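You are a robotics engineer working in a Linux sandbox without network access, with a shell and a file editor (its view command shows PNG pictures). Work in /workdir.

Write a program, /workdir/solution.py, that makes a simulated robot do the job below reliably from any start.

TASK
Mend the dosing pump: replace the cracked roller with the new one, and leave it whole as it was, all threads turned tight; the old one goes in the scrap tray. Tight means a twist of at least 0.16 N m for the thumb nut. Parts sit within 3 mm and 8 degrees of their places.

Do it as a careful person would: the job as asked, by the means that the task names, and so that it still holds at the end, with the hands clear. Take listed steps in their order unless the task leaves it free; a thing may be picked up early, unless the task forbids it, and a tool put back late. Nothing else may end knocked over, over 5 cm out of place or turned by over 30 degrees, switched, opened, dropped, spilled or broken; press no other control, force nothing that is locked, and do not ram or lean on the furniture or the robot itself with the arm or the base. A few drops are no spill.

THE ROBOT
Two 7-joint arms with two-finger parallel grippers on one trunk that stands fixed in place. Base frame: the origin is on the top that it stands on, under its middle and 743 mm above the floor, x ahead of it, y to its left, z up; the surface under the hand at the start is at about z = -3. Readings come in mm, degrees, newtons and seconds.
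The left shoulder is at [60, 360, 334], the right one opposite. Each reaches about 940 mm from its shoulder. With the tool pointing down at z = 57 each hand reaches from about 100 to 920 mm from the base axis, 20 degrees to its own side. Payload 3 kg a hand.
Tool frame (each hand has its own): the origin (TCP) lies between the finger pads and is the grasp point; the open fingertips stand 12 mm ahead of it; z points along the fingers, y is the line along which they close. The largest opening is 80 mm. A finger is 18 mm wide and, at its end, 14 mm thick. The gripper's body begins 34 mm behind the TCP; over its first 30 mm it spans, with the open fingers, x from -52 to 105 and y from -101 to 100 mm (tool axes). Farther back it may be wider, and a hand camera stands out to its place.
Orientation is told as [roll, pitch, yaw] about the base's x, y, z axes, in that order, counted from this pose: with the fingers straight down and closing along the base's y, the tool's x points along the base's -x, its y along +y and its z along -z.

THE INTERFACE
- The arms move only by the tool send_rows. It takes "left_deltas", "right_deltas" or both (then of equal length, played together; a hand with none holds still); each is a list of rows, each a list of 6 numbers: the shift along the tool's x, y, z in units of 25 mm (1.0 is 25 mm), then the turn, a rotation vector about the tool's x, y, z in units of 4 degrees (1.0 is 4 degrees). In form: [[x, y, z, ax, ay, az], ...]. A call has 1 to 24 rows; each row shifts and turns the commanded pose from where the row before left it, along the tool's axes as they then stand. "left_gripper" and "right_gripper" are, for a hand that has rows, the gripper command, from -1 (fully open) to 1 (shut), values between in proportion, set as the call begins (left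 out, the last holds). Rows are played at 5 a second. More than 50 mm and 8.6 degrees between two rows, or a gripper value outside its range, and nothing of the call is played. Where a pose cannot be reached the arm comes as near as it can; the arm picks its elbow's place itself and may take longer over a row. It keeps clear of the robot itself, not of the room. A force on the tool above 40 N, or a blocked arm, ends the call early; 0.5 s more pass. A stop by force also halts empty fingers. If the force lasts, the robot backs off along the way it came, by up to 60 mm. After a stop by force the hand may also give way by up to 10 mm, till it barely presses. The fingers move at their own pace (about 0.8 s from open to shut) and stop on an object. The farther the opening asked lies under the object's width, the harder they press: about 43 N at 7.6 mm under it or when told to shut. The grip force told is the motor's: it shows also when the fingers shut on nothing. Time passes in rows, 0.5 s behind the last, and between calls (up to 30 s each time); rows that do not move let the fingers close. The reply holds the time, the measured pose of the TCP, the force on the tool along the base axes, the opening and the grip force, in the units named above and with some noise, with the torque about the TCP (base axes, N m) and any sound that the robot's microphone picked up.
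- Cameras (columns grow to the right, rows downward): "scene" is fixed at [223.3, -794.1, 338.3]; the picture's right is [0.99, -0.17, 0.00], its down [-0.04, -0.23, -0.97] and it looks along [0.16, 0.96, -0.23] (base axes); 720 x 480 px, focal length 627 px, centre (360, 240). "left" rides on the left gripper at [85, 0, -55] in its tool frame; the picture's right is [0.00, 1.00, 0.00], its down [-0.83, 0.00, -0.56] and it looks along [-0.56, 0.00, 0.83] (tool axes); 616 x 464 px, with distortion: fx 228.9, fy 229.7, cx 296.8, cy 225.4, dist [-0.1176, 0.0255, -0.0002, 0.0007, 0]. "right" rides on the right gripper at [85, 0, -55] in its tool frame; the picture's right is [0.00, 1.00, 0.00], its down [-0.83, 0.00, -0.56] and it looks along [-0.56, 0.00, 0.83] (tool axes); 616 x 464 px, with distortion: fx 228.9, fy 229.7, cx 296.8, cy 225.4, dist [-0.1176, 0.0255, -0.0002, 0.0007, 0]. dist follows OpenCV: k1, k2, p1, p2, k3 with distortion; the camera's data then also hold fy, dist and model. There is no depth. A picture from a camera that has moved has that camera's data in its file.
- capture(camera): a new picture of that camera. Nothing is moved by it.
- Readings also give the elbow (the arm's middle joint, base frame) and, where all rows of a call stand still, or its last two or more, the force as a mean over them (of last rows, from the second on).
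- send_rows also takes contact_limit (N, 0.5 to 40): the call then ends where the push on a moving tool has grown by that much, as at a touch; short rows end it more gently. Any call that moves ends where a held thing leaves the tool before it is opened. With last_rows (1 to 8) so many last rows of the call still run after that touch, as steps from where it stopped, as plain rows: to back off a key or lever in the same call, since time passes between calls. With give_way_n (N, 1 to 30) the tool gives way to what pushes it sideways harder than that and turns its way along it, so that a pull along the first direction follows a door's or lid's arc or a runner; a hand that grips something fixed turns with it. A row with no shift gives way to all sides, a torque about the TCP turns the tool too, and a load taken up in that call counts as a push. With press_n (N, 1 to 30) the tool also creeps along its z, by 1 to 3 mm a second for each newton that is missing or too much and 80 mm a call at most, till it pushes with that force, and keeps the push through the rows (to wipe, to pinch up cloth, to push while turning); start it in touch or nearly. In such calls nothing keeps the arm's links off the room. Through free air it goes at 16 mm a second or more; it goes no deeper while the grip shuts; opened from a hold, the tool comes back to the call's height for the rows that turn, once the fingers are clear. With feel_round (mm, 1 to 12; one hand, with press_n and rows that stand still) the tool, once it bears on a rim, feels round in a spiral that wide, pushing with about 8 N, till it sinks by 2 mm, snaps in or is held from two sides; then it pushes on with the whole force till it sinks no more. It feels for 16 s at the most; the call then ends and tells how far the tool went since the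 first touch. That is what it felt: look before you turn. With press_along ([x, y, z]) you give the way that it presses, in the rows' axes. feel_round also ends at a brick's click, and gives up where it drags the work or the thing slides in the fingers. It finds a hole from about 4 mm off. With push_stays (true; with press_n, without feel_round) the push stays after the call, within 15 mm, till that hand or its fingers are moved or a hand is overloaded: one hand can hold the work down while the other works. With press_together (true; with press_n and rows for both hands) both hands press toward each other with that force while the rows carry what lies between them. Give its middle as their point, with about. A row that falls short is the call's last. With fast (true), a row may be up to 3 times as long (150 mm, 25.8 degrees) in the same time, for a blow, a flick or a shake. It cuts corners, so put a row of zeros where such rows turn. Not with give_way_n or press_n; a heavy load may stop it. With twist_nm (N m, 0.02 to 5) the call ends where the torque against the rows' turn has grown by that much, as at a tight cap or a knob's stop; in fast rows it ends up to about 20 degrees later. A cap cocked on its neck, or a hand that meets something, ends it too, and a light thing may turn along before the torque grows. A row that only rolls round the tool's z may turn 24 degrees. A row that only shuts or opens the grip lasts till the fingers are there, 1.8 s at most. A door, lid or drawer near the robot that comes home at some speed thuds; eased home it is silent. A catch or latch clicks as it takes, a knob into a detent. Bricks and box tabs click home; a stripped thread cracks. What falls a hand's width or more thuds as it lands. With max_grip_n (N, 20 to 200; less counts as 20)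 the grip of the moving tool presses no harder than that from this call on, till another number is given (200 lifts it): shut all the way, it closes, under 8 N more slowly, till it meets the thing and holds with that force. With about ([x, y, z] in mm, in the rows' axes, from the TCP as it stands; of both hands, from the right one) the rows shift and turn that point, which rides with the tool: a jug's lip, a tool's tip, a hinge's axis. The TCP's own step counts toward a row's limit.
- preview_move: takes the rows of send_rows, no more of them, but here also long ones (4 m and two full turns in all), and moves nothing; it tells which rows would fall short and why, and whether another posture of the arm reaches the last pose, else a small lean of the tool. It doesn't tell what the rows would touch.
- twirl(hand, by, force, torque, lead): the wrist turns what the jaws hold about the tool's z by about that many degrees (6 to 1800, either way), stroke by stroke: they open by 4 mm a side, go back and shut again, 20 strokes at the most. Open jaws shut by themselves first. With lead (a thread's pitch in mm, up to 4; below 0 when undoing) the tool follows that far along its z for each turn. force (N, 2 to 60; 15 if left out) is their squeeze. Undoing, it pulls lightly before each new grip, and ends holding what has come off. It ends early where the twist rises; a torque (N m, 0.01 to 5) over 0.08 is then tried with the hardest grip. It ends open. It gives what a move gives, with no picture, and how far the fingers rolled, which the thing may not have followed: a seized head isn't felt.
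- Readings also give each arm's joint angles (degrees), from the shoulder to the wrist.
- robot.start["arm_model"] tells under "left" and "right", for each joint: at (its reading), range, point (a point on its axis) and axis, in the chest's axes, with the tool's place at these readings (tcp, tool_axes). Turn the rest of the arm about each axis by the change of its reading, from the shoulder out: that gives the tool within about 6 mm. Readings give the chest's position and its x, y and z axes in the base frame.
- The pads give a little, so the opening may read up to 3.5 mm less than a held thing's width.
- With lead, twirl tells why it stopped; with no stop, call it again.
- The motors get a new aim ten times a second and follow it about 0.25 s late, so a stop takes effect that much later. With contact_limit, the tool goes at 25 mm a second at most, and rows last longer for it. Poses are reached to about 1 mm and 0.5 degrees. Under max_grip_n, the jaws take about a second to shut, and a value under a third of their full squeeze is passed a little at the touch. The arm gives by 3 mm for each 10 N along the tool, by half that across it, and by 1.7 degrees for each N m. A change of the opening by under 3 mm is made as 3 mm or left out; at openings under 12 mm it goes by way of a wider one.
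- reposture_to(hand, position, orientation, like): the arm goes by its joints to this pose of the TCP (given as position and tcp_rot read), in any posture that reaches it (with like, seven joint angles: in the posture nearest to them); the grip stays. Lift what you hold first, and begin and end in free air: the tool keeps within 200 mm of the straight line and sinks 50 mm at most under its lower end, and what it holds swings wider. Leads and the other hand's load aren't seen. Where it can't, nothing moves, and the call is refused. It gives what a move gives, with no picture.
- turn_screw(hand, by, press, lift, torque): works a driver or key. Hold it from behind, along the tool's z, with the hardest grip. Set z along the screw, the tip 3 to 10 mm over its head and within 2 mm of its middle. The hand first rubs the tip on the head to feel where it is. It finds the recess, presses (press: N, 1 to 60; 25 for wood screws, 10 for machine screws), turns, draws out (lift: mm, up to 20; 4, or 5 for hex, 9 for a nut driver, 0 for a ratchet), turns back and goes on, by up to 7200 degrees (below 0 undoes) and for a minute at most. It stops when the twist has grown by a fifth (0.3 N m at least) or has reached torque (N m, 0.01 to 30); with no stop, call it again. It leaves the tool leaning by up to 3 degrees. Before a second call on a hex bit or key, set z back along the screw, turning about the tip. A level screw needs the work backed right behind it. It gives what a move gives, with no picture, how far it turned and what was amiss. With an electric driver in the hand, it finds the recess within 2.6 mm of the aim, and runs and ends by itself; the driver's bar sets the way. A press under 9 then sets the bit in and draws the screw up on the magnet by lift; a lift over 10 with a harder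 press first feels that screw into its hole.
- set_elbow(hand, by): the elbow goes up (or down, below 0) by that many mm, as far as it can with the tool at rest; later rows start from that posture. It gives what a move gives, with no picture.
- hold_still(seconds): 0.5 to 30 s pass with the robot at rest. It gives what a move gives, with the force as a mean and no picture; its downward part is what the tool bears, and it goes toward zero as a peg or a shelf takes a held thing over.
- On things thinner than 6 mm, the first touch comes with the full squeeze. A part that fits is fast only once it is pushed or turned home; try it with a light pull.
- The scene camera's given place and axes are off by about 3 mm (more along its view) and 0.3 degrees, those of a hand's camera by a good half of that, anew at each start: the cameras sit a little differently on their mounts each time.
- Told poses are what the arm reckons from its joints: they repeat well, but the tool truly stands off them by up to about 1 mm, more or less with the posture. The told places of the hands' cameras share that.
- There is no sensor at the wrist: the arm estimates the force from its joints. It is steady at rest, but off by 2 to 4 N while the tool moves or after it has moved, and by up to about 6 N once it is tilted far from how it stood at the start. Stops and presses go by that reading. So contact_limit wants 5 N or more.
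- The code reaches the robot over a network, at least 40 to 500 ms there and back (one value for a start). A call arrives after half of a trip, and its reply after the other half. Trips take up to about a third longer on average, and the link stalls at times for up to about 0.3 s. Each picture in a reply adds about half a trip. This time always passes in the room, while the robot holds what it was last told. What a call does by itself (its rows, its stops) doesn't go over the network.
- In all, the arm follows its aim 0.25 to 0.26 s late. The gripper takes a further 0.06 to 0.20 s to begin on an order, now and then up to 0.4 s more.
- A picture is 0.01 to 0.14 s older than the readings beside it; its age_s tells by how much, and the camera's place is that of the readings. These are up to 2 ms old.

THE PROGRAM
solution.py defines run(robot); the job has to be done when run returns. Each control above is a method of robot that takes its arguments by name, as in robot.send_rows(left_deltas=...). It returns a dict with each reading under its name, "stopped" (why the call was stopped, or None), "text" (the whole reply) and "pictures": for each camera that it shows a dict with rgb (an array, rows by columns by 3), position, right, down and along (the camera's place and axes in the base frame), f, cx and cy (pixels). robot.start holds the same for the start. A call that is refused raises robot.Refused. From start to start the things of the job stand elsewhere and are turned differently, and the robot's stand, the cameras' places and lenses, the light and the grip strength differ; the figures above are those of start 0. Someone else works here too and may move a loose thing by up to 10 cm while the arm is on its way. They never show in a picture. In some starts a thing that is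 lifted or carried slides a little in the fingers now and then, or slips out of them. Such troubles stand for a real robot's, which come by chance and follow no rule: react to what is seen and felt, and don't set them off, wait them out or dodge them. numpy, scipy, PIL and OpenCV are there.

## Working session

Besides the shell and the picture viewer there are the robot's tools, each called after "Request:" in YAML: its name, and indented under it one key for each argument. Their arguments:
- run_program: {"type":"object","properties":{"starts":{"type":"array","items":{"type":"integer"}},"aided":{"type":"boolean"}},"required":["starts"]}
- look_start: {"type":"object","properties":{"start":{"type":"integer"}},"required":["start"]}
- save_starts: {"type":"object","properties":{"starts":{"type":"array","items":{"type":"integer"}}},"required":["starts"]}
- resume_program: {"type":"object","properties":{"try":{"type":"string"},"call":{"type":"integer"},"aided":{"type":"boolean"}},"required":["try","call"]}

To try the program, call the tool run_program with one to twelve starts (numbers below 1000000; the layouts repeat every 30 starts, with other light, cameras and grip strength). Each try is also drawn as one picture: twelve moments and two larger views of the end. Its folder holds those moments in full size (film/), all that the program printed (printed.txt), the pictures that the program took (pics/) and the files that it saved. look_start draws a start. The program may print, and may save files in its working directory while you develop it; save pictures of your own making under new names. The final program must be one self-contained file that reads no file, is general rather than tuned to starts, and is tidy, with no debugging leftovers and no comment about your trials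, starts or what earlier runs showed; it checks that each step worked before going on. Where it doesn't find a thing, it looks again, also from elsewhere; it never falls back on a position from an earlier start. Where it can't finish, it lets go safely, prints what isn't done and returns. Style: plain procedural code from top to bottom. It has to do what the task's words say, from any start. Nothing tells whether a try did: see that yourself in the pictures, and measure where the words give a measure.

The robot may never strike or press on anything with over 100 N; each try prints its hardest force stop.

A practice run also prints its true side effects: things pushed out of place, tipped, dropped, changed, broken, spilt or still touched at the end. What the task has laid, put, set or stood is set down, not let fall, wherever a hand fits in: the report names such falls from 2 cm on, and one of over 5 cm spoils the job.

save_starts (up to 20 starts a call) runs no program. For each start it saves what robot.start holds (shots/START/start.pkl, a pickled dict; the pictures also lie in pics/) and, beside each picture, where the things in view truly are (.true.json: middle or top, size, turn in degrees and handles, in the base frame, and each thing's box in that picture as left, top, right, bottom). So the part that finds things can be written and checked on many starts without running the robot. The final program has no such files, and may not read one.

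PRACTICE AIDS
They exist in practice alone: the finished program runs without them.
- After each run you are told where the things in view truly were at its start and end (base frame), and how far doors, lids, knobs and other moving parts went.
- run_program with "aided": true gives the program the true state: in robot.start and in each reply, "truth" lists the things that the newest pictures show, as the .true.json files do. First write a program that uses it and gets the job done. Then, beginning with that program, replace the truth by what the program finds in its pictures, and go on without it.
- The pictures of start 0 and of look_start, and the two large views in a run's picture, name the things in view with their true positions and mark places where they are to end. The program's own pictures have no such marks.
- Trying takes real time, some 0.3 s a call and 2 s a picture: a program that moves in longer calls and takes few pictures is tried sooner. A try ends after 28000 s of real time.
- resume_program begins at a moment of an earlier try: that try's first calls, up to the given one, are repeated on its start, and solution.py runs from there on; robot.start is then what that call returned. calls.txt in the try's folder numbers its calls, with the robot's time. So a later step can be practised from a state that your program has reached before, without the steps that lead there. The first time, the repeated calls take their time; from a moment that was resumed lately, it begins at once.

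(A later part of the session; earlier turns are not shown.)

Request:
run_program:
  starts: [1,2,3,4,5,6,7,8,9,10,11,12]
  aided: true

```text
start 1: the program ran to its end; ended at 94 s after 65 calls; force stops 0; side effects: none; picture: runs/016_start1/film.png
truly, at the start (base frame, mm): new roller middle [257.0, 141.0, 6.0], turned 3.0 degrees; pump roller middle [375.0, 74.0, 56.0], turned -92.0 degrees; pump roller middle [376.0, 105.0, 56.0], turned -92.0 degrees; rotor plate middle [362.0, 90.0, 74.0], turned -92.0 degrees; thumb nut middle [367.0, 90.0, 86.0], turned -92.0 degrees; pump cover middle [367.0, 90.0, 80.0], turned -92.0 degrees; cracked roller middle [349.0, 90.0, 56.0], turned -92.0 degrees; leaflet middle [670.0, 36.0, 119.0], turned -102.0 degrees
truly, at the end (base frame, mm): new roller middle [257.0, 141.0, 6.0], turned 3.0 degrees; pump roller middle [375.0, 74.0, 56.0], turned -92.0 degrees; pump roller middle [376.0, 105.0, 56.0], turned -92.0 degrees; rotor plate middle [362.0, 90.0, 74.0], turned -92.0 degrees; thumb nut middle [367.0, 90.0, 86.0], turned -92.0 degrees; pump cover middle [367.0, 90.0, 80.0], turned -92.0 degrees; cracked roller middle [349.0, 90.0, 56.0], turned -92.0 degrees; scrap top [356.0, -190.0, -1.0], turned -95.0 degrees; leaflet middle [670.0, 36.0, 119.0], turned -102.0 degrees; scrap tray middle [356.0, -190.0, 9.0], turned -95.0 degrees
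0.1, 0.0, -0.2] F [0.6, -0.1, 1.3] w 49.7 0.1 [23, 22, 30, 133, -21, 30, 69] 
  71.3 move [362.  -64.   66.8] [361.7, -63.6, 67.1] [-0.1, 0.0, -0.1] F [0.9, 0.4, -0.5] w 49.7 0.1 [26, 26, 26, 132, -26, 26, 72] 
  72.6 jaws [361.7, -63.6, 67.2] [-0.1, 0.0, -0.2] F [1.15, 0.44, -0.33] w 26.6 42.5 [26, 26, 26, 132, -26, 26, 72] 
         T pump cover [362.0, -64.0, 33.0] -92.0 0 [-5.0, 70.0] rel [  0.3  -0.4 -34.2]
  74.9 move [362.  -64.  183.5] [361.2, -63.4, 183.1] [-0.1, 0.0, -0.2] F [1.3, -1.3, -2.6] w 26.6 42.1 [19, 10, 36, 133, -9, 39, 61] 
  77.2 move [367.   90.  183.5] [367.0, 89.9, 183.6] [0.1, 0.0, -0.2] F [2.1, -1.0, -0.6] w 26.6 42.3 [13, -10, 30, 154, 8, 35, 35] 
         T pump cover [368.0, 90.0, 149.0] -92.0 0 [112.0, 187.0] rel [  1.    0.1 -34.6]
  79.0 move [367.   90.  128.5] [366.8, 90.0, 128.2] [0.1, 0.0, -0.2] F [-0.1, -0.2, -0.3] w 26.6 41.8 [11, 0, 30, 155, -1, 25, 42] 
  82.0 move [367.   90.  108.5] [367.0, 90.1, 115.2] [0.1, 0.0, -0.2] F [0.2, -0.5, 2.0] w 26.6 41.9 [11, 3, 30, 155, -4, 23, 44] ["stopped in row 12 (left hand): the force on the tool changed by as much as was asked; the commanded pose now lies on the row's line, as far along as the tool got"]
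         T pump cover [367.0, 90.0, 81.0] -92.0 0 [43.0, 118.0] rel [  0.   -0.1 -34.2]
rest 1.7000000000000028
  83.2 jaws [366.9, 90.1, 115.1] [0.1, 0.0, -0.2] F [0.29, -0.41, 1.76] w 39.6 0.1 [11, 3, 30, 155, -4, 23, 44] 
  84.3 jaws [367.0, 90.0, 115.2] [0.1, 0.0, -0.2] F [0.35, -0.39, 1.91] w 26.6 41.8 [11, 3, 30, 155, -4, 23, 44] 
  85.8 push [367.2, 89.8, 115.1] [0.1, 0.1, -0.2] F [-1.04, 0.43, 7.88] w 26.6 41.8 [11, 3, 30, 155, -4, 23, 44] 
  87.3 push [367.3, 89.3, 114.5] [0.2, 0.1, -0.3] F [-2.11, 2.16, 13.72] w 26.6 41.9 [11, 4, 30, 154, -5, 23, 44] 
  88.8 push [366.6, 90.0, 113.8] [0.1, -0.1, -0.3] F [-4.26, 3.99, 17.72] w 26.6 42.3 [11, 4, 30, 155, -5, 22, 45] ['heard: snap']
  90.3 push [366.6, 89.9, 113.8] [0.1, -0.1, -0.3] F [-5.88, 5.72, 24.05] w 26.6 41.9 [11, 4, 30, 155, -5, 22, 45] 
  91.2 move [367.   90.1 114.2] [366.6, 90.0, 113.8] [0.1, 0.0, -0.3] F [0.1, 0.6, 3.3] w 26.6 42.3 [11, 4, 30, 155, -5, 22, 45] 
home 0.29999999999999716
  92.5 jaws [366.5, 90.0, 113.8] [0.1, 0.0, -0.3] F [0.8, 0.02, 1.96] w 49.7 0.1 [11, 4, 30, 155, -5, 22, 45] 
         T pump cover [367.0, 90.0, 80.0] -92.0 0 [42.0, 117.0] rel [  0.5   0.  -33.8]
  93.4 move [367.  90. 147.] [366.7, 89.9, 146.6] [0.0, -0.1, -0.3] F [1.3, 0.1, -0.2] w 49.7 0.0 [11, -3, 31, 155, 3, 28, 39]

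start 2: the program ran to its end; ended at 84 s after 65 calls; force stops 0; side effects: none; picture: runs/016_start2/film.png
truly, at the start (base frame, mm): new roller middle [392.0, 70.0, 4.0], turned -98.0 degrees; pump roller middle [316.0, 9.0, 55.0], turned -95.0 degrees; pump roller middle [319.0, 40.0, 55.0], turned -95.0 degrees; rotor plate middle [304.0, 26.0, 73.0], turned -95.0 degrees; thumb nut middle [309.0, 25.0, 86.0], turned -95.0 degrees; pump cover middle [309.0, 25.0, 79.0], turned -95.0 degrees; cracked roller middle [291.0, 27.0, 55.0], turned -95.0 degrees; scrap top [282.0, -253.0, -2.0], turned -98.0 degrees; leaflet middle [549.0, 52.0, 121.0], turned -84.0 degrees; scrap tray middle [282.0, -253.0, 8.0], turned -98.0 degrees
truly, at the end (base frame, mm): new roller middle [392.0, 70.0, 4.0], turned -98.0 degrees; pump roller middle [316.0, 9.0, 55.0], turned -95.0 degrees; pump roller middle [319.0, 40.0, 55.0], turned -95.0 degrees; rotor plate middle [304.0, 26.0, 73.0], turned -95.0 degrees; thumb nut middle [309.0, 25.0, 86.0], turned -95.0 degrees; pump cover middle [309.0, 25.0, 79.0], turned -95.0 degrees; cracked roller middle [291.0, 27.0, 55.0], turned -95.0 degrees; scrap top [282.0, -253.0, -2.0], turned -98.0 degrees; leaflet middle [549.0, 52.0, 121.0], turned -84.0 degrees; scrap tray middle [282.0, -253.0, 8.0], turned -98.0 degrees
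 [32, 25, 31, 128, -24, 32, 81] 
  62.9 move [ 296.  -127.    65.6] [295.3, -126.6, 66.0] [-0.1, 0.0, -0.1] F [-0.8, -0.5, -0.7] w 49.7 0.0 [34, 29, 27, 127, -28, 29, 84] 
  64.1 jaws [295.4, -126.5, 65.9] [-0.2, 0.0, -0.1] F [-0.99, -0.41, -0.63] w 26.6 40.3 [34, 29, 27, 127, -28, 29, 84] 
         T pump cover [296.0, -126.0, 32.0] -95.0 0 [-5.0, 70.0] rel [  0.6   0.5 -33.9]
  66.3 move [ 296.  -127.   182.1] [295.5, -126.4, 182.1] [-0.1, 0.0, -0.1] F [-1.6, -0.4, -1.2] w 26.6 40.1 [27, 14, 37, 129, -13, 41, 73] 
  68.7 move [309.   25.  182.1] [307.7, 25.5, 181.8] [-0.1, 0.0, -0.1] F [-1.3, -0.3, -1.9] w 26.6 40.3 [20, -9, 34, 152, 9, 35, 47] 
         T pump cover [308.0, 26.0, 149.0] -95.0 0 [111.0, 186.0] rel [  0.3   0.5 -32.8]
  70.3 move [309.   25.  127.1] [308.2, 25.0, 126.8] [-0.1, 0.0, -0.1] F [-1.2, -0.4, -2.3] w 26.6 40.4 [18, 2, 35, 153, -3, 25, 55] 
  73.2 move [309.   25.  107.1] [308.3, 24.9, 113.7] [-0.1, 0.0, -0.1] F [-1.0, -0.6, -1.4] w 26.6 39.9 [19, 5, 34, 153, -7, 23, 58] ["stopped in row 11 (left hand): the force on the tool changed by as much as was asked; the commanded pose now lies on the row's line, as far along as the tool got"]
         T pump cover [308.0, 25.0, 80.0] -95.0 0 [43.0, 118.0] rel [ -0.3   0.1 -33.7]
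rest 1.6000000000000085
  74.3 jaws [308.3, 24.9, 113.7] [-0.1, 0.0, -0.1] F [-1.02, -0.59, -1.25] w 39.6 0.0 [19, 5, 34, 153, -7, 23, 58] 
  75.5 jaws [308.3, 24.9, 113.7] [-0.2, 0.0, -0.1] F [-1.02, -0.55, -0.96] w 26.6 39.6 [19, 5, 34, 153, -7, 23, 58] 
  76.9 push [308.7, 24.5, 113.6] [-0.2, -0.1, -0.1] F [-1.87, 0.34, 4.94] w 26.6 40.2 [19, 5, 34, 153, -7, 23, 58] 
  78.3 push [308.9, 24.8, 113.3] [-0.2, -0.1, -0.1] F [-2.37, -0.11, 10.39] w 26.6 40.1 [18, 5, 34, 153, -7, 22, 58] 
  79.8 push [308.5, 24.9, 112.4] [-0.2, -0.1, -0.1] F [-3.94, 4.8, 15.31] w 26.6 40.8 [19, 5, 33, 153, -8, 22, 59] ['heard: snap']
  81.2 push [308.5, 24.9, 112.4] [-0.1, -0.1, -0.1] F [-7.13, 6.59, 21.81] w 26.6 40.0 [19, 5, 33, 153, -8, 22, 59] 
  82.1 move [308.3  24.9 112.7] [308.5, 24.9, 112.4] [-0.2, -0.1, -0.1] F [-2.2, 0.1, 0.3] w 26.6 40.1 [19, 5, 33, 153, -8, 22, 59] 
home 0.30000000000001137
  83.1 jaws [308.5, 24.9, 112.4] [-0.2, -0.1, -0.1] F [-1.63, -0.47, -1.09] w 49.7 0.0 [19, 5, 33, 153, -8, 22, 59] 
         T pump cover [309.0, 25.0, 79.0] -95.0 0 [42.0, 116.0] rel [  0.5   0.1 -33.4]
  83.9 move [309.  25. 146.] [308.6, 25.6, 145.8] [-0.2, -0.1, -0.1] F [-1.1, -0.5, -1.7] w 49.7 0.0 [18, -2, 36, 153, 2, 28, 52]

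start 3: the program ran to its end; ended at 116 s after 65 calls; force stops 0; side effects: none; picture: runs/016_start3/film.png
truly, at the start (base frame, mm): new roller middle [371.0, 185.0, 8.0], turned 39.0 degrees; pump roller middle [332.0, 37.0, 62.0], turned -97.0 degrees; pump roller middle [336.0, 70.0, 62.0], turned -97.0 degrees; rotor plate middle [320.0, 55.0, 81.0], turned -97.0 degrees; thumb nut middle [324.0, 55.0, 95.0], turned -97.0 degrees; pump cover middle [324.0, 55.0, 87.0], turned -97.0 degrees; cracked roller middle [305.0, 57.0, 62.0], turned -97.0 degrees; scrap top [292.0, -223.0, 1.0], turned -100.0 degrees; leaflet middle [584.0, 52.0, 141.0], turned -113.0 degrees
truly, at the end (base frame, mm): new roller middle [371.0, 185.0, 8.0], turned 39.0 degrees; pump roller middle [332.0, 37.0, 62.0], turned -97.0 degrees; pump roller middle [336.0, 70.0, 62.0], turned -97.0 degrees; rotor plate middle [320.0, 55.0, 81.0], turned -97.0 degrees; thumb nut middle [324.0, 55.0, 95.0], turned -97.0 degrees; pump cover middle [324.0, 55.0, 87.0], turned -97.0 degrees; cracked roller middle [305.0, 57.0, 62.0], turned -97.0 degrees; scrap top [292.0, -223.0, 1.0], turned -100.0 degrees; leaflet middle [584.0, 52.0, 141.0], turned -113.0 degrees; scrap tray middle [292.0, -223.0, 11.0], turned -100.0 degrees
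.8, -95.8, 106.6] [0.2, 0.0, 0.2] F [-0.8, -0.7, 0.5] w 50.0 0.1 [25, 22, 35, 133, -24, 32, 79] 
  86.4 move [307. -97.  72.] [305.9, -95.8, 72.1] [0.1, -0.1, 0.2] F [-0.8, -1.3, 0.8] w 50.0 0.0 [28, 26, 30, 132, -29, 28, 82] 
  88.0 jaws [305.9, -95.8, 72.3] [0.1, -0.1, 0.2] F [-0.82, -1.15, 0.94] w 28.9 34.9 [28, 26, 30, 132, -29, 28, 82] 
         T pump cover [306.0, -96.0, 37.0] -97.0 0 [-3.0, 77.0] rel [  0.1  -0.2 -35.3]
  90.9 move [307.  -97.  192.1] [306.0, -96.7, 191.7] [0.1, 0.0, 0.2] F [-1.4, -1.1, -1.0] w 28.9 34.9 [20, 9, 42, 133, -10, 41, 69] 
  93.5 move [324.   55.  192.1] [323.0, 55.4, 192.7] [0.1, 0.0, 0.2] F [-1.5, -1.5, 0.0] w 28.9 34.5 [16, -13, 35, 154, 12, 37, 40] 
         T pump cover [324.0, 55.0, 158.0] -97.0 0 [118.0, 198.0] rel [  1.   -0.4 -34.7]
  96.0 move [324.   55.  137.1] [322.7, 55.7, 136.8] [0.1, 0.0, 0.2] F [-0.4, -1.1, -0.4] w 28.9 35.4 [13, -2, 37, 156, 3, 26, 47] 
  99.6 move [324.   55.  117.1] [323.8, 55.0, 123.4] [0.0, 0.0, 0.2] F [-0.6, -0.8, 2.2] w 28.9 35.0 [12, 1, 37, 156, -1, 24, 50] ["stopped in row 13 (left hand): the force on the tool changed by as much as was asked; the commanded pose now lies on the row's line, as far along as the tool got"]
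         T pump cover [324.0, 55.0, 89.0] -97.0 0 [48.0, 129.0] rel [  0.2   0.  -34.4]
rest 1.3000000000000114
 101.0 jaws [323.3, 56.0, 123.4] [0.0, 0.0, 0.2] F [-0.61, -1.37, 0.67] w 40.0 0.1 [12, 1, 37, 156, -1, 24, 50] 
 102.6 jaws [322.8, 55.7, 123.5] [0.0, 0.0, 0.2] F [-1.08, -1.64, 0.42] w 28.9 35.4 [12, 0, 37, 156, -1, 24, 50] 
 104.4 push [323.0, 55.4, 123.3] [0.2, 0.0, 0.2] F [-2.39, -0.79, 6.22] w 28.9 35.1 [12, 1, 37, 156, -1, 24, 50] 
 106.2 push [323.2, 55.2, 123.3] [0.2, 0.0, 0.2] F [-3.6, -0.08, 12.82] w 28.9 35.0 [12, 1, 37, 156, -1, 24, 50] 
 108.0 push [323.6, 54.9, 123.0] [0.1, -0.1, 0.2] F [-3.96, 0.74, 18.02] w 28.9 35.2 [12, 1, 37, 156, -2, 24, 51] 
 109.8 push [322.6, 55.1, 122.1] [0.2, -0.3, 0.2] F [-7.15, 2.08, 21.82] w 28.9 34.9 [12, 1, 37, 156, -2, 23, 51] ['heard: snap']
 111.2 move [323.8  55.  122.4] [322.5, 55.1, 122.1] [0.2, -0.2, 0.2] F [-0.5, -1.8, 0.5] w 28.9 35.5 [12, 1, 37, 156, -2, 23, 51] 
home 0.0
 113.2 jaws [322.5, 55.1, 122.0] [0.2, -0.2, 0.0] F [-0.3, -0.95, 0.54] w 50.0 0.1 [12, 1, 37, 156, -2, 23, 51] 
         T pump cover [324.0, 55.0, 87.0] -97.0 0 [47.0, 127.0] rel [  1.5  -0.1 -35. ]
 114.6 move [324.  55. 157.] [322.6, 56.0, 156.9] [0.1, -0.2, 0.0] F [-1.7, -0.8, -0.7] w 50.0 0.0 [14, -7, 37, 156, 8, 30, 44]

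start 4: the program ran to its end; ended at 83 s after 65 calls; force stops 0; side effects: none; picture: runs/016_start4/film.png
truly, at the start (base frame, mm): new roller middle [398.0, 304.0, 1.0], turned 160.0 degrees; pump roller middle [348.0, 49.0, 54.0], turned -88.0 degrees; pump roller middle [347.0, 81.0, 54.0], turned -88.0 degrees; rotor plate middle [334.0, 65.0, 73.0], turned -88.0 degrees; thumb nut middle [338.0, 65.0, 86.0], turned -88.0 degrees; pump cover middle [338.0, 65.0, 79.0], turned -88.0 degrees; cracked roller middle [320.0, 64.0, 54.0], turned -88.0 degrees; scrap top [347.0, -215.0, -5.0], turned -91.0 degrees; leaflet middle [627.0, 100.0, 118.0], turned -107.0 degrees; scrap tray middle [347.0, -215.0, 5.0], turned -91.0 degrees
truly, at the end (base frame, mm): new roller middle [398.0, 304.0, 1.0], turned 160.0 degrees; pump roller middle [348.0, 49.0, 54.0], turned -88.0 degrees; pump roller middle [347.0, 81.0, 54.0], turned -88.0 degrees; rotor plate middle [334.0, 65.0, 73.0], turned -88.0 degrees; thumb nut middle [338.0, 65.0, 86.0], turned -88.0 degrees; pump cover middle [338.0, 65.0, 79.0], turned -88.0 degrees; cracked roller middle [320.0, 64.0, 54.0], turned -88.0 degrees; scrap top [347.0, -215.0, -5.0], turned -91.0 degrees; leaflet middle [627.0, 100.0, 118.0], turned -107.0 degrees; scrap tray middle [347.0, -215.0, 5.0], turned -91.0 degrees
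 [0.2, 0.0, -0.1] F [1.5, -0.1, 1.3] w 50.2 0.0 [24, 24, 32, 130, -25, 32, 75] 
  62.4 move [344.  -87.   64.1] [343.5, -86.4, 63.7] [0.2, -0.1, -0.1] F [-0.2, 1.1, 0.1] w 50.2 0.2 [25, 29, 30, 129, -30, 28, 79] 
  63.6 jaws [343.5, -86.3, 63.7] [0.2, -0.1, -0.1] F [-0.25, 1.1, 0.27] w 28.2 36.1 [25, 29, 30, 129, -30, 28, 79] 
         T pump cover [344.0, -86.0, 30.0] -88.0 0 [-9.0, 69.0] rel [  0.5   0.3 -33.7]
  65.7 move [344.  -87.  183.1] [343.4, -86.3, 183.4] [0.2, 0.0, -0.2] F [1.5, 0.5, -1.9] w 28.2 35.8 [17, 12, 41, 131, -12, 41, 66] 
  67.9 move [338.   65.  183.1] [337.0, 65.4, 183.6] [0.2, -0.1, -0.1] F [-0.3, -0.2, -0.9] w 28.2 35.5 [12, -11, 37, 154, 12, 35, 38] 
         T pump cover [338.0, 65.0, 149.0] -88.0 0 [110.0, 189.0] rel [  1.   -0.4 -34.6]
  69.4 move [338.   65.  128.1] [337.1, 66.1, 128.0] [0.2, 0.0, -0.1] F [-1.5, 0.7, -1.7] w 28.2 35.9 [8, 0, 38, 156, 0, 25, 47] 
  72.5 move [338.   65.  108.1] [337.5, 65.1, 114.2] [0.2, 0.0, -0.1] F [-1.5, 0.1, 1.1] w 28.2 35.7 [8, 3, 37, 155, -6, 22, 51] ["stopped in row 12 (left hand): the force on the tool changed by as much as was asked; the commanded pose now lies on the row's line, as far along as the tool got"]
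         T pump cover [338.0, 65.0, 80.0] -88.0 0 [41.0, 119.0] rel [  0.5  -0.1 -34.2]
rest 1.1000000000000085
  73.5 jaws [337.5, 65.2, 114.1] [0.2, 0.0, -0.1] F [-0.98, 0.03, -0.54] w 40.0 0.1 [8, 3, 37, 155, -6, 22, 51] 
  74.5 jaws [337.5, 65.2, 114.1] [0.3, 0.0, -0.1] F [-0.98, 0.07, -0.66] w 27.9 35.9 [8, 3, 37, 155, -6, 22, 51] 
  75.8 push [337.6, 65.0, 113.9] [0.4, -0.2, -0.1] F [-1.2, 0.16, 5.35] w 27.9 35.7 [9, 3, 37, 155, -6, 22, 51] 
  77.2 push [338.0, 64.6, 113.6] [0.3, -0.2, -0.1] F [-1.49, 0.26, 12.47] w 27.9 35.7 [9, 3, 37, 155, -6, 22, 51] 
  78.6 push [337.7, 64.9, 112.7] [0.3, -0.2, -0.1] F [-2.25, 2.15, 14.56] w 27.9 35.8 [9, 4, 37, 155, -7, 22, 52] ['heard: snap']
  80.0 push [337.7, 64.9, 112.7] [0.2, -0.2, -0.1] F [-6.91, 3.82, 24.19] w 27.9 36.2 [8, 4, 37, 155, -7, 22, 52] 
  80.8 move [337.5  65.1 113.2] [337.7, 65.0, 112.7] [0.2, -0.2, -0.1] F [2.5, -2.4, 1.0] w 27.9 36.3 [9, 4, 37, 155, -6, 22, 51] 
home -0.3999999999999915
  82.2 jaws [337.7, 64.9, 112.7] [0.2, -0.2, -0.2] F [-1.04, 0.09, 0.98] w 49.9 0.1 [9, 4, 37, 155, -6, 22, 51] 
         T pump cover [338.0, 65.0, 79.0] -88.0 0 [40.0, 118.0] rel [  0.3   0.1 -33.7]
  83.0 move [338.  65. 148.] [338.3, 65.8, 147.5] [-0.2, 0.1, -0.1] F [-0.2, -0.9, -1.7] w 49.9 0.2 [9, -4, 39, 155, 6, 28, 42]

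start 5: the program ran to its end; ended at 96 s after 65 calls; force stops 0; side effects: none; picture: runs/016_start5/film.png
truly, at the start (base frame, mm): new roller middle [329.0, 138.0, 7.0], turned -149.0 degrees; pump roller middle [327.0, -4.0, 57.0], turned -96.0 degrees; pump roller middle [330.0, 26.0, 57.0], turned -96.0 degrees; rotor plate middle [315.0, 12.0, 75.0], turned -96.0 degrees; thumb nut middle [320.0, 12.0, 88.0], turned -96.0 degrees; pump cover middle [320.0, 12.0, 81.0], turned -96.0 degrees; cracked roller middle [302.0, 14.0, 57.0], turned -96.0 degrees; scrap top [289.0, -266.0, 1.0], turned -99.0 degrees; leaflet middle [533.0, -97.0, 130.0], turned -100.0 degrees; scrap tray middle [289.0, -266.0, 10.0], turned -99.0 degrees
truly, at the end (base frame, mm): new roller middle [329.0, 138.0, 7.0], turned -149.0 degrees; pump roller middle [327.0, -4.0, 57.0], turned -96.0 degrees; pump roller middle [330.0, 26.0, 57.0], turned -96.0 degrees; rotor plate middle [315.0, 12.0, 75.0], turned -96.0 degrees; thumb nut middle [320.0, 12.0, 88.0], turned -96.0 degrees; pump cover middle [320.0, 12.0, 81.0], turned -96.0 degrees; cracked roller middle [302.0, 14.0, 57.0], turned -96.0 degrees; scrap top [289.0, -266.0, 1.0], turned -99.0 degrees; leaflet middle [533.0, -97.0, 130.0], turned -100.0 degrees; scrap tray middle [289.0, -266.0, 10.0], turned -99.0 degrees
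 [0.1, 0.0, -0.1] F [-0.8, 0.7, 1.2] w 49.7 0.0 [33, 26, 30, 125, -23, 34, 80] 
  72.4 move [ 304.  -140.    67.2] [303.5, -140.0, 66.8] [0.1, 0.0, -0.2] F [-1.0, 1.1, 1.4] w 49.7 0.1 [36, 31, 26, 124, -27, 31, 82] 
  73.7 jaws [303.4, -139.9, 66.9] [0.1, 0.0, -0.2] F [-1.3, 1.07, 1.43] w 26.6 37.9 [36, 31, 26, 124, -27, 31, 82] 
         T pump cover [304.0, -140.0, 34.0] -96.0 0 [-3.0, 71.0] rel [  0.6  -0.1 -32.9]
  76.2 move [ 304.  -140.   183.9] [304.2, -139.8, 184.3] [0.1, 0.0, -0.2] F [0.9, -0.8, 0.1] w 26.6 37.7 [30, 16, 35, 125, -13, 43, 73] 
  78.6 move [320.   12.  183.9] [319.9, 12.2, 183.3] [0.1, 0.0, -0.1] F [0.3, 0.7, 0.8] w 26.6 37.9 [21, -6, 33, 149, 5, 36, 49] 
         T pump cover [321.0, 12.0, 150.0] -96.0 0 [113.0, 188.0] rel [  1.1  -0.2 -33.3]
  80.5 move [320.   12.  128.9] [320.3, 11.2, 128.7] [0.0, 0.0, -0.2] F [1.8, -0.4, 0.3] w 26.6 38.0 [20, 5, 32, 150, -6, 26, 57] 
  83.8 move [320.   12.  108.9] [320.4, 11.7, 115.4] [0.0, -0.1, -0.2] F [-1.1, 1.2, 4.3] w 26.6 38.0 [21, 7, 31, 150, -9, 24, 60] ["stopped in row 13 (left hand): the force on the tool changed by as much as was asked; the commanded pose now lies on the row's line, as far along as the tool got"]
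         T pump cover [320.0, 12.0, 82.0] -96.0 1 [44.0, 121.0] rel [ -0.4   0.3 -33.4]
rest 1.5
  85.0 jaws [320.2, 12.0, 115.1] [0.0, -0.1, -0.2] F [-0.53, 1.44, 2.61] w 39.8 0.1 [21, 7, 31, 150, -9, 24, 60] 
  86.3 jaws [320.2, 12.0, 115.1] [0.0, -0.1, -0.2] F [-0.49, 1.55, 2.29] w 26.6 38.4 [21, 7, 31, 150, -9, 24, 60] 
  87.8 push [320.5, 11.6, 115.0] [0.1, -0.1, -0.2] F [-0.92, 2.27, 7.97] w 26.6 37.5 [21, 7, 31, 150, -9, 24, 60] 
  89.4 push [320.6, 11.7, 114.9] [0.0, -0.2, -0.2] F [-1.17, 2.26, 13.35] w 26.6 37.4 [21, 7, 31, 150, -9, 24, 60] 
  90.9 push [320.8, 11.6, 114.8] [0.1, -0.1, -0.2] F [-1.81, 3.08, 19.5] w 26.6 37.8 [21, 7, 31, 150, -10, 24, 60] 
  92.5 push [320.1, 12.0, 114.0] [0.1, -0.2, -0.2] F [-4.24, 6.08, 23.44] w 26.6 38.1 [21, 7, 31, 150, -10, 24, 60] ['heard: snap']
  93.5 move [320.4  11.7 114.4] [320.1, 12.1, 114.0] [0.1, -0.2, -0.2] F [0.5, 0.1, 3.4] w 26.6 38.3 [21, 7, 31, 150, -10, 24, 60] 
home 0.09999999999999432
  94.8 jaws [320.2, 12.2, 113.9] [-0.2, 0.2, -0.2] F [-0.12, -0.69, 1.72] w 49.7 0.0 [20, 7, 31, 150, -9, 24, 59] 
         T pump cover [320.0, 12.0, 81.0] -96.0 0 [44.0, 118.0] rel [ -0.2  -0.2 -32.9]
  95.8 move [320.  12. 148.] [319.2, 12.4, 147.4] [-0.2, 0.2, -0.1] F [-0.8, -1.0, 2.0] w 49.7 0.1 [19, 1, 34, 150, 0, 29, 53]

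start 6: the program ran to its end; ended at 94 s after 65 calls; force stops 0; side effects: none; picture: runs/016_start6/film.png
truly, at the start (base frame, mm): new roller middle [274.0, 348.0, 3.0], turned -98.0 degrees; pump roller middle [339.0, 89.0, 53.0], turned -97.0 degrees; pump roller middle [342.0, 119.0, 53.0], turned -97.0 degrees; rotor plate middle [327.0, 105.0, 71.0], turned -97.0 degrees; thumb nut middle [332.0, 105.0, 84.0], turned -97.0 degrees; pump cover middle [332.0, 105.0, 77.0], turned -97.0 degrees; cracked roller middle [314.0, 107.0, 53.0], turned -97.0 degrees; scrap top [298.0, -173.0, -4.0], turned -100.0 degrees; leaflet middle [544.0, -25.0, 127.0], turned -111.0 degrees
truly, at the end (base frame, mm): new roller middle [274.0, 348.0, 3.0], turned -98.0 degrees; pump roller middle [339.0, 89.0, 53.0], turned -97.0 degrees; pump roller middle [342.0, 119.0, 53.0], turned -97.0 degrees; rotor plate middle [327.0, 105.0, 71.0], turned -97.0 degrees; thumb nut middle [332.0, 105.0, 84.0], turned -97.0 degrees; pump cover middle [332.0, 105.0, 77.0], turned -97.0 degrees; cracked roller middle [314.0, 107.0, 53.0], turned -97.0 degrees; scrap top [298.0, -173.0, -4.0], turned -100.0 degrees; leaflet middle [544.0, -25.0, 127.0], turned -111.0 degrees; scrap tray middle [298.0, -173.0, 6.0], turned -100.0 degrees
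2] F [1.1, 0.9, 1.1] w 49.8 0.1 [18, 18, 37, 141, -25, 27, 76] 
  70.5 move [314.  -47.   63.9] [313.6, -46.7, 62.9] [-0.1, -0.4, -0.2] F [-0.7, 0.5, 2.1] w 49.8 0.1 [21, 24, 32, 139, -34, 24, 82] 
  71.9 jaws [313.6, -46.6, 62.8] [0.0, -0.3, -0.2] F [-0.55, 0.74, 1.61] w 26.5 37.7 [21, 24, 32, 139, -34, 24, 82] 
         T pump cover [314.0, -46.0, 30.0] -97.0 0 [-7.0, 68.0] rel [  0.4   0.6 -32.8]
  74.2 move [314.  -47.  180.8] [312.8, -46.4, 180.1] [0.0, -0.3, -0.2] F [0.0, 0.8, -1.2] w 26.5 37.9 [10, 4, 48, 141, -5, 36, 61] 
  76.5 move [332.  105.  180.8] [330.7, 105.4, 180.3] [-0.1, -0.3, -0.2] F [0.3, -0.4, 0.1] w 26.5 38.1 [10, -17, 36, 160, 18, 35, 31] 
         T pump cover [331.0, 106.0, 148.0] -97.0 0 [110.0, 185.0] rel [  0.3   0.6 -32.3]
  78.4 move [332.  105.  125.8] [330.7, 105.7, 124.4] [0.0, -0.3, -0.2] F [0.7, 0.4, -0.9] w 26.5 37.8 [5, -5, 40, 162, 8, 22, 37] 
  81.5 move [332.  105.  105.8] [331.0, 105.1, 111.0] [0.0, -0.3, -0.2] F [0.4, 1.0, 0.0] w 26.5 38.0 [4, -1, 40, 161, 2, 19, 42] ["stopped in row 12 (left hand): the force on the tool changed by as much as was asked; the commanded pose now lies on the row's line, as far along as the tool got"]
         T pump cover [332.0, 105.0, 78.0] -97.0 0 [41.0, 116.0] rel [  1.   -0.1 -33. ]
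rest 0.20000000000000284
  82.7 jaws [331.1, 105.1, 110.9] [0.0, -0.3, -0.2] F [0.36, 1.49, 0.59] w 39.5 0.1 [4, -1, 40, 161, 2, 19, 42] 
  83.8 jaws [331.0, 105.1, 110.9] [0.0, -0.3, -0.2] F [0.39, 1.55, 0.54] w 26.5 37.5 [4, -1, 40, 161, 2, 19, 42] 
  85.3 push [331.4, 105.2, 110.8] [0.0, -0.4, -0.2] F [-0.42, -0.19, 6.88] w 26.5 37.7 [4, -1, 40, 161, 2, 19, 42] 
  86.8 push [331.8, 104.6, 110.4] [0.0, -0.4, -0.2] F [-1.38, 1.55, 12.49] w 26.5 38.0 [4, -1, 40, 161, 1, 19, 42] 
  88.4 push [331.1, 104.6, 109.6] [0.1, -0.5, -0.2] F [-4.83, 3.29, 17.64] w 26.5 38.3 [3, -1, 40, 161, 1, 19, 43] ['heard: snap']
  89.9 push [331.2, 104.6, 109.6] [0.1, -0.5, -0.2] F [-8.17, 5.14, 25.77] w 26.5 38.1 [3, -1, 40, 161, 1, 19, 43] 
  90.8 move [331.  105.1 110. ] [331.1, 104.7, 109.6] [0.0, -0.3, -0.2] F [0.8, -3.8, -0.7] w 26.5 37.4 [3, -1, 40, 161, 1, 19, 42] 
home -1.2000000000000028
  92.4 jaws [331.2, 104.7, 109.6] [0.1, -0.3, -0.2] F [-0.5, 0.78, -0.72] w 50.5 0.1 [3, -1, 40, 161, 1, 19, 42] 
         T pump cover [332.0, 105.0, 77.0] -97.0 0 [40.0, 114.0] rel [  0.8   0.3 -32.6]
  93.3 move [332. 105. 144.] [332.2, 105.0, 143.8] [-0.2, 0.2, 0.3] F [0.3, 0.7, -0.5] w 50.5 0.1 [7, -9, 39, 161, 14, 27, 34]

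start 7: the program ran to its end; ended at 81 s after 65 calls; force stops 0; side effects: none; picture: runs/016_start7/film.png
truly, at the start (base frame, mm): new roller middle [236.0, 335.0, 5.0], turned -149.0 degrees; pump roller middle [292.0, 48.0, 55.0], turned -85.0 degrees; pump roller middle [290.0, 79.0, 55.0], turned -85.0 degrees; rotor plate middle [278.0, 62.0, 73.0], turned -85.0 degrees; thumb nut middle [282.0, 62.0, 86.0], turned -85.0 degrees; pump cover middle [282.0, 62.0, 79.0], turned -85.0 degrees; cracked roller middle [264.0, 61.0, 55.0], turned -85.0 degrees; scrap top [307.0, -217.0, -2.0], turned -88.0 degrees; leaflet middle [550.0, 40.0, 132.0], turned -65.0 degrees
truly, at the end (base frame, mm): new roller middle [236.0, 335.0, 5.0], turned -149.0 degrees; pump roller middle [292.0, 48.0, 55.0], turned -85.0 degrees; pump roller middle [290.0, 79.0, 55.0], turned -85.0 degrees; rotor plate middle [278.0, 62.0, 73.0], turned -85.0 degrees; thumb nut middle [282.0, 62.0, 86.0], turned -85.0 degrees; pump cover middle [282.0, 62.0, 79.0], turned -85.0 degrees; cracked roller middle [264.0, 61.0, 55.0], turned -85.0 degrees; scrap top [307.0, -217.0, -2.0], turned -88.0 degrees; leaflet middle [550.0, 40.0, 132.0], turned -65.0 degrees; scrap tray middle [307.0, -217.0, 8.0], turned -88.0 degrees
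296.1, -90.6, 100.4] [0.0, 0.1, 0.0] F [-0.5, -0.4, 1.3] w 49.9 0.0 [24, 22, 36, 135, -26, 30, 80] 
  60.3 move [297.  -91.   65.2] [297.0, -90.9, 65.6] [0.0, 0.1, 0.0] F [-0.5, 0.4, 2.6] w 49.9 0.1 [26, 27, 32, 133, -33, 27, 85] 
  62.0 jaws [296.8, -91.1, 65.6] [0.0, 0.1, 0.0] F [-0.24, 0.85, 2.65] w 26.9 36.0 [26, 27, 32, 133, -32, 27, 85] 
         T pump cover [297.0, -91.0, 32.0] -85.0 0 [-6.0, 70.0] rel [  0.2   0.1 -33.6]
  64.1 move [297.  -91.  182.4] [297.4, -90.1, 182.9] [0.0, 0.1, 0.0] F [0.8, 0.4, -1.6] w 26.9 35.4 [15, 9, 46, 135, -11, 39, 70] 
  66.3 move [282.   62.  182.4] [280.9, 61.8, 183.3] [0.0, 0.1, 0.0] F [1.5, 0.2, 0.4] w 26.9 35.6 [18, -18, 39, 160, 20, 36, 39] 
         T pump cover [281.0, 62.0, 150.0] -85.0 0 [112.0, 187.0] rel [  0.1   0.2 -33.3]
  67.7 move [282.   62.  127.4] [280.9, 62.0, 128.4] [-0.1, 0.1, 0.0] F [0.4, 0.7, 0.8] w 26.9 36.4 [12, -6, 44, 161, 11, 24, 46] 
  70.7 move [282.   62.  107.4] [281.4, 62.1, 114.0] [0.0, 0.2, 0.0] F [0.6, -0.9, 2.9] w 26.9 36.0 [10, -2, 44, 161, 5, 20, 50] ["stopped in row 12 (left hand): the force on the tool changed by as much as was asked; the commanded pose now lies on the row's line, as far along as the tool got"]
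         T pump cover [282.0, 62.0, 80.0] -85.0 0 [43.0, 118.0] rel [  0.6  -0.1 -34. ]
rest 1.5999999999999943
  71.8 jaws [281.4, 62.1, 113.9] [0.0, 0.2, 0.0] F [0.47, -0.98, 1.84] w 39.8 0.1 [10, -2, 44, 161, 5, 20, 50] 
  72.8 jaws [281.4, 62.1, 114.0] [-0.1, 0.2, 0.0] F [0.37, -1.04, 1.84] w 26.9 35.7 [10, -2, 44, 161, 5, 20, 50] 
  74.2 push [281.8, 61.8, 113.8] [0.0, 0.2, 0.0] F [-1.02, 1.78, 8.67] w 26.9 35.7 [10, -2, 44, 161, 5, 21, 50] 
  75.5 push [281.8, 61.6, 113.7] [0.1, 0.1, 0.0] F [-0.27, 3.13, 15.21] w 26.9 36.2 [10, -2, 44, 161, 5, 21, 50] 
  76.8 push [281.8, 62.5, 112.7] [0.1, 0.1, 0.0] F [-2.77, 9.08, 21.8] w 26.9 36.1 [10, -2, 44, 161, 4, 20, 50] ['heard: snap']
  78.2 push [281.8, 62.5, 112.7] [0.2, 0.1, 0.0] F [-5.94, 14.13, 30.48] w 26.9 36.2 [10, -2, 45, 161, 4, 20, 50] 
  79.0 move [281.4  62.1 113. ] [281.8, 62.6, 112.7] [0.1, 0.1, 0.0] F [2.0, 3.4, 1.5] w 26.9 36.0 [10, -2, 44, 161, 4, 20, 50] 
home 0.29999999999999716
  79.9 jaws [281.1, 61.5, 112.6] [0.1, 0.1, 0.0] F [0.31, 0.37, 0.4] w 49.9 0.0 [10, -2, 44, 161, 4, 20, 51] 
         T pump cover [282.0, 62.0, 79.0] -85.0 0 [41.0, 117.0] rel [  0.9   0.5 -33.6]
  80.7 move [282.  62. 147.] [282.0, 62.0, 147.0] [0.1, 0.1, 0.0] F [0.2, 0.9, 1.7] w 49.9 0.1 [14, -11, 43, 161, 16, 28, 42]

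start 8: the program ran to its end; ended at 93 s after 65 calls; force stops 0; side effects: none; picture: runs/016_start8/film.png
truly, at the start (base frame, mm): new roller middle [459.0, 396.0, 5.0], turned 101.0 degrees; pump roller middle [336.0, 95.0, 57.0], turned -92.0 degrees; pump roller middle [337.0, 126.0, 57.0], turned -92.0 degrees; rotor plate middle [323.0, 111.0, 74.0], turned -92.0 degrees; thumb nut middle [328.0, 111.0, 88.0], turned -92.0 degrees; pump cover middle [328.0, 111.0, 81.0], turned -92.0 degrees; cracked roller middle [309.0, 112.0, 57.0], turned -92.0 degrees; scrap top [317.0, -169.0, -1.0], turned -95.0 degrees; leaflet middle [567.0, 134.0, 128.0], turned -86.0 degrees; scrap tray middle [317.0, -169.0, 8.0], turned -95.0 degrees
truly, at the end (base frame, mm): new roller middle [459.0, 396.0, 5.0], turned 101.0 degrees; pump roller middle [336.0, 95.0, 57.0], turned -92.0 degrees; pump roller middle [337.0, 126.0, 57.0], turned -92.0 degrees; rotor plate middle [323.0, 111.0, 74.0], turned -92.0 degrees; thumb nut middle [328.0, 111.0, 88.0], turned -92.0 degrees; pump cover middle [328.0, 111.0, 81.0], turned -92.0 degrees; cracked roller middle [309.0, 112.0, 57.0], turned -92.0 degrees; scrap top [317.0, -169.0, -1.0], turned -95.0 degrees; leaflet middle [567.0, 134.0, 128.0], turned -86.0 degrees; scrap tray middle [317.0, -169.0, 8.0], turned -95.0 degrees
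00.3] [0.1, 0.0, -0.1] F [-1.1, 0.9, -0.6] w 50.1 0.0 [19, 17, 35, 141, -22, 27, 73] 
  70.0 move [322.  -41.   66.2] [322.0, -40.9, 66.3] [0.1, 0.0, -0.1] F [-2.4, 0.0, 0.4] w 50.1 0.1 [23, 23, 30, 139, -29, 23, 78] 
  71.8 jaws [321.9, -40.9, 66.4] [0.1, 0.0, -0.1] F [-2.17, 0.12, 0.39] w 27.3 46.3 [23, 23, 30, 139, -29, 23, 78] 
         T pump cover [322.0, -41.0, 33.0] -92.0 0 [-5.0, 71.0] rel [  0.1  -0.1 -33.4]
  74.2 move [322.  -41.  183.7] [321.4, -41.1, 183.3] [0.1, 0.0, -0.1] F [0.4, -0.4, -0.3] w 27.3 46.0 [14, 3, 43, 141, -3, 37, 59] 
  76.5 move [328.  111.  183.7] [328.2, 110.6, 184.1] [0.1, -0.1, 0.0] F [-0.1, 1.9, 0.4] w 27.3 46.0 [12, -19, 34, 161, 18, 36, 30] 
         T pump cover [328.0, 111.0, 151.0] -92.0 0 [113.0, 189.0] rel [ -0.2   0.4 -33.1]
  78.3 move [328.  111.  128.7] [328.0, 110.6, 128.9] [0.1, 0.0, -0.1] F [-1.1, 1.2, 0.0] w 27.3 45.8 [8, -7, 38, 162, 10, 24, 36] 
  81.3 move [328.  111.  108.7] [328.2, 110.7, 115.2] [0.1, 0.0, -0.1] F [0.4, -0.1, -2.1] w 27.3 46.0 [6, -3, 38, 162, 6, 21, 39] ["stopped in row 12 (left hand): the force on the tool changed by as much as was asked; the commanded pose now lies on the row's line, as far along as the tool got"]
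         T pump cover [328.0, 111.0, 82.0] -92.0 0 [44.0, 120.0] rel [ -0.2   0.3 -33.2]
rest 1.5
  82.6 jaws [328.1, 110.7, 115.1] [0.2, 0.0, -0.1] F [0.26, -0.49, -1.7] w 40.3 0.1 [6, -3, 38, 162, 6, 20, 39] 
  83.7 jaws [328.1, 110.7, 115.0] [0.1, 0.0, -0.1] F [0.32, -0.49, -1.69] w 27.0 46.2 [6, -3, 38, 162, 6, 20, 39] 
  85.2 push [328.4, 110.5, 114.9] [0.2, 0.0, -0.1] F [-1.96, 1.14, 4.52] w 27.0 46.4 [6, -3, 38, 162, 5, 20, 39] 
  86.7 push [328.5, 110.4, 114.7] [0.2, -0.1, -0.1] F [-2.2, 2.31, 11.27] w 27.0 46.3 [6, -3, 38, 162, 5, 20, 39] 
  88.2 push [327.9, 110.9, 113.6] [0.1, -0.1, 0.0] F [-8.59, 6.18, 16.54] w 27.0 46.2 [6, -3, 38, 162, 5, 20, 39] ['heard: snap']
  89.7 push [327.9, 110.9, 113.6] [0.1, -0.1, 0.0] F [-9.99, 8.13, 20.74] w 27.0 45.9 [6, -3, 38, 162, 5, 20, 39] 
  90.6 move [328.2 110.7 114.2] [327.8, 110.9, 113.6] [0.1, -0.1, 0.0] F [-2.2, 1.1, -1.5] w 27.0 45.9 [6, -3, 38, 162, 5, 20, 39] 
home -0.10000000000000853
  91.9 jaws [327.9, 110.9, 113.5] [0.1, -0.1, 0.0] F [-2.19, 0.78, -1.16] w 50.1 0.1 [6, -3, 38, 162, 5, 20, 39] 
         T pump cover [328.0, 111.0, 81.0] -92.0 0 [43.0, 119.0] rel [  0.1   0.1 -32.5]
  92.8 move [328. 111. 149.] [327.6, 111.5, 148.7] [0.1, -0.1, 0.0] F [0.2, -1.4, -1.5] w 50.1 0.1 [9, -12, 37, 162, 15, 28, 33]

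start 9: the program ran to its end; ended at 87 s after 65 calls; force stops 0; side effects: none; picture: runs/016_start9/film.png
truly, at the start (base frame, mm): new roller middle [462.0, -73.0, 3.0], turned 106.0 degrees; pump roller middle [383.0, 56.0, 55.0], turned -93.0 degrees; pump roller middle [385.0, 88.0, 55.0], turned -93.0 degrees; rotor plate middle [370.0, 73.0, 73.0], turned -93.0 degrees; thumb nut middle [375.0, 73.0, 86.0], turned -93.0 degrees; pump cover middle [375.0, 73.0, 79.0], turned -93.0 degrees; cracked roller middle [357.0, 74.0, 55.0], turned -93.0 degrees; scrap top [359.0, -207.0, -4.0], turned -96.0 degrees; leaflet middle [651.0, -73.0, 118.0], turned -103.0 degrees; scrap tray middle [359.0, -207.0, 5.0], turned -96.0 degrees
truly, at the end (base frame, mm): new roller middle [462.0, -73.0, 3.0], turned 106.0 degrees; pump roller middle [383.0, 56.0, 55.0], turned -93.0 degrees; pump roller middle [385.0, 88.0, 55.0], turned -93.0 degrees; rotor plate middle [370.0, 73.0, 73.0], turned -93.0 degrees; thumb nut middle [375.0, 73.0, 86.0], turned -93.0 degrees; pump cover middle [375.0, 73.0, 79.0], turned -93.0 degrees; cracked roller middle [357.0, 74.0, 55.0], turned -93.0 degrees; scrap top [359.0, -207.0, -4.0], turned -96.0 degrees; leaflet middle [651.0, -73.0, 118.0], turned -103.0 degrees; scrap tray middle [359.0, -207.0, 5.0], turned -96.0 degrees
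e [366.  -79.  100.8] [366.0, -78.3, 101.5] [0.1, 0.1, 0.1] F [-0.8, -0.8, 0.4] w 49.5 0.0 [27, 23, 27, 130, -20, 31, 69] 
  65.0 move [366.  -79.   65.8] [365.7, -78.1, 66.0] [0.1, 0.1, 0.0] F [-0.1, 0.5, 1.0] w 49.5 0.0 [29, 28, 24, 129, -24, 28, 72] 
  66.2 jaws [365.8, -78.0, 65.9] [0.2, 0.1, 0.1] F [0.1, 0.43, 0.99] w 27.7 35.8 [29, 28, 24, 129, -24, 28, 72] 
         T pump cover [366.0, -78.0, 31.0] -93.0 0 [-8.0, 69.0] rel [  0.2   0.  -34.9]
  68.5 move [366.  -79.  183.8] [365.8, -78.2, 184.3] [0.2, 0.1, 0.1] F [-0.6, 0.7, -2.1] w 27.7 35.5 [23, 12, 32, 130, -10, 41, 62] 
  70.7 move [375.   73.  183.8] [374.6, 73.7, 184.5] [0.1, 0.0, 0.1] F [0.0, 0.1, -0.3] w 27.7 36.2 [16, -7, 27, 151, 5, 36, 39] 
         T pump cover [375.0, 74.0, 150.0] -93.0 0 [111.0, 188.0] rel [  0.4   0.3 -34.5]
  72.4 move [375.   73.  128.8] [375.3, 73.3, 129.5] [0.2, 0.0, 0.0] F [-0.2, 0.3, 0.0] w 27.7 36.3 [15, 3, 27, 152, -3, 26, 45] 
  75.5 move [375.   73.  108.8] [375.2, 73.2, 115.3] [0.2, 0.0, 0.1] F [-1.0, -0.2, 2.8] w 27.7 35.8 [15, 6, 26, 151, -6, 24, 47] ["stopped in row 12 (left hand): the force on the tool changed by as much as was asked; the commanded pose now lies on the row's line, as far along as the tool got"]
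         T pump cover [375.0, 73.0, 80.0] -93.0 1 [41.0, 120.0] rel [ -0.2  -0.2 -35.3]
rest 1.5
  76.5 jaws [375.2, 73.3, 115.3] [0.2, 0.0, 0.1] F [-0.17, -0.07, 0.59] w 39.8 0.0 [15, 6, 26, 151, -6, 24, 47] 
  77.6 jaws [375.2, 73.2, 115.5] [0.2, 0.0, 0.1] F [-0.12, -0.12, 0.81] w 27.7 35.9 [15, 6, 26, 151, -6, 24, 47] 
  79.1 push [375.6, 72.9, 115.3] [0.4, 0.0, 0.1] F [-0.96, -0.1, 6.05] w 27.7 36.1 [15, 6, 26, 151, -7, 24, 47] 
  80.5 push [375.7, 73.0, 115.1] [0.3, -0.1, 0.0] F [-2.11, -0.92, 11.19] w 27.7 36.2 [15, 6, 26, 151, -7, 24, 47] 
  82.0 push [375.7, 72.7, 115.1] [0.3, -0.2, 0.0] F [-1.52, 0.51, 16.24] w 27.7 35.7 [15, 6, 26, 151, -7, 24, 48] 
  83.4 push [375.2, 72.5, 114.3] [0.4, -0.3, 0.0] F [-4.43, 0.81, 19.99] w 27.7 35.7 [15, 6, 26, 151, -8, 24, 48] ['heard: snap']
  84.2 move [375.2  73.2 114.3] [375.2, 72.5, 114.3] [0.4, -0.2, 0.0] F [0.9, -4.9, 0.6] w 27.7 36.7 [15, 6, 26, 151, -8, 24, 48] 
home 0.5
  85.9 jaws [375.2, 72.4, 114.2] [0.4, -0.2, 0.1] F [-0.2, -0.5, 0.46] w 49.5 0.2 [15, 6, 26, 151, -8, 24, 48] 
         T pump cover [375.0, 73.0, 79.0] -93.0 0 [40.0, 117.0] rel [ -0.2   0.6 -35.2]
  86.8 move [375.  73. 147.] [374.9, 73.6, 147.0] [-0.2, 0.2, 0.0] F [-0.9, -0.1, 0.5] w 49.5 0.0 [14, 0, 28, 152, 1, 29, 41]

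start 10: the program ran to its end; ended at 106 s after 65 calls; force stops 0; side effects: none; picture: runs/016_start10/film.png
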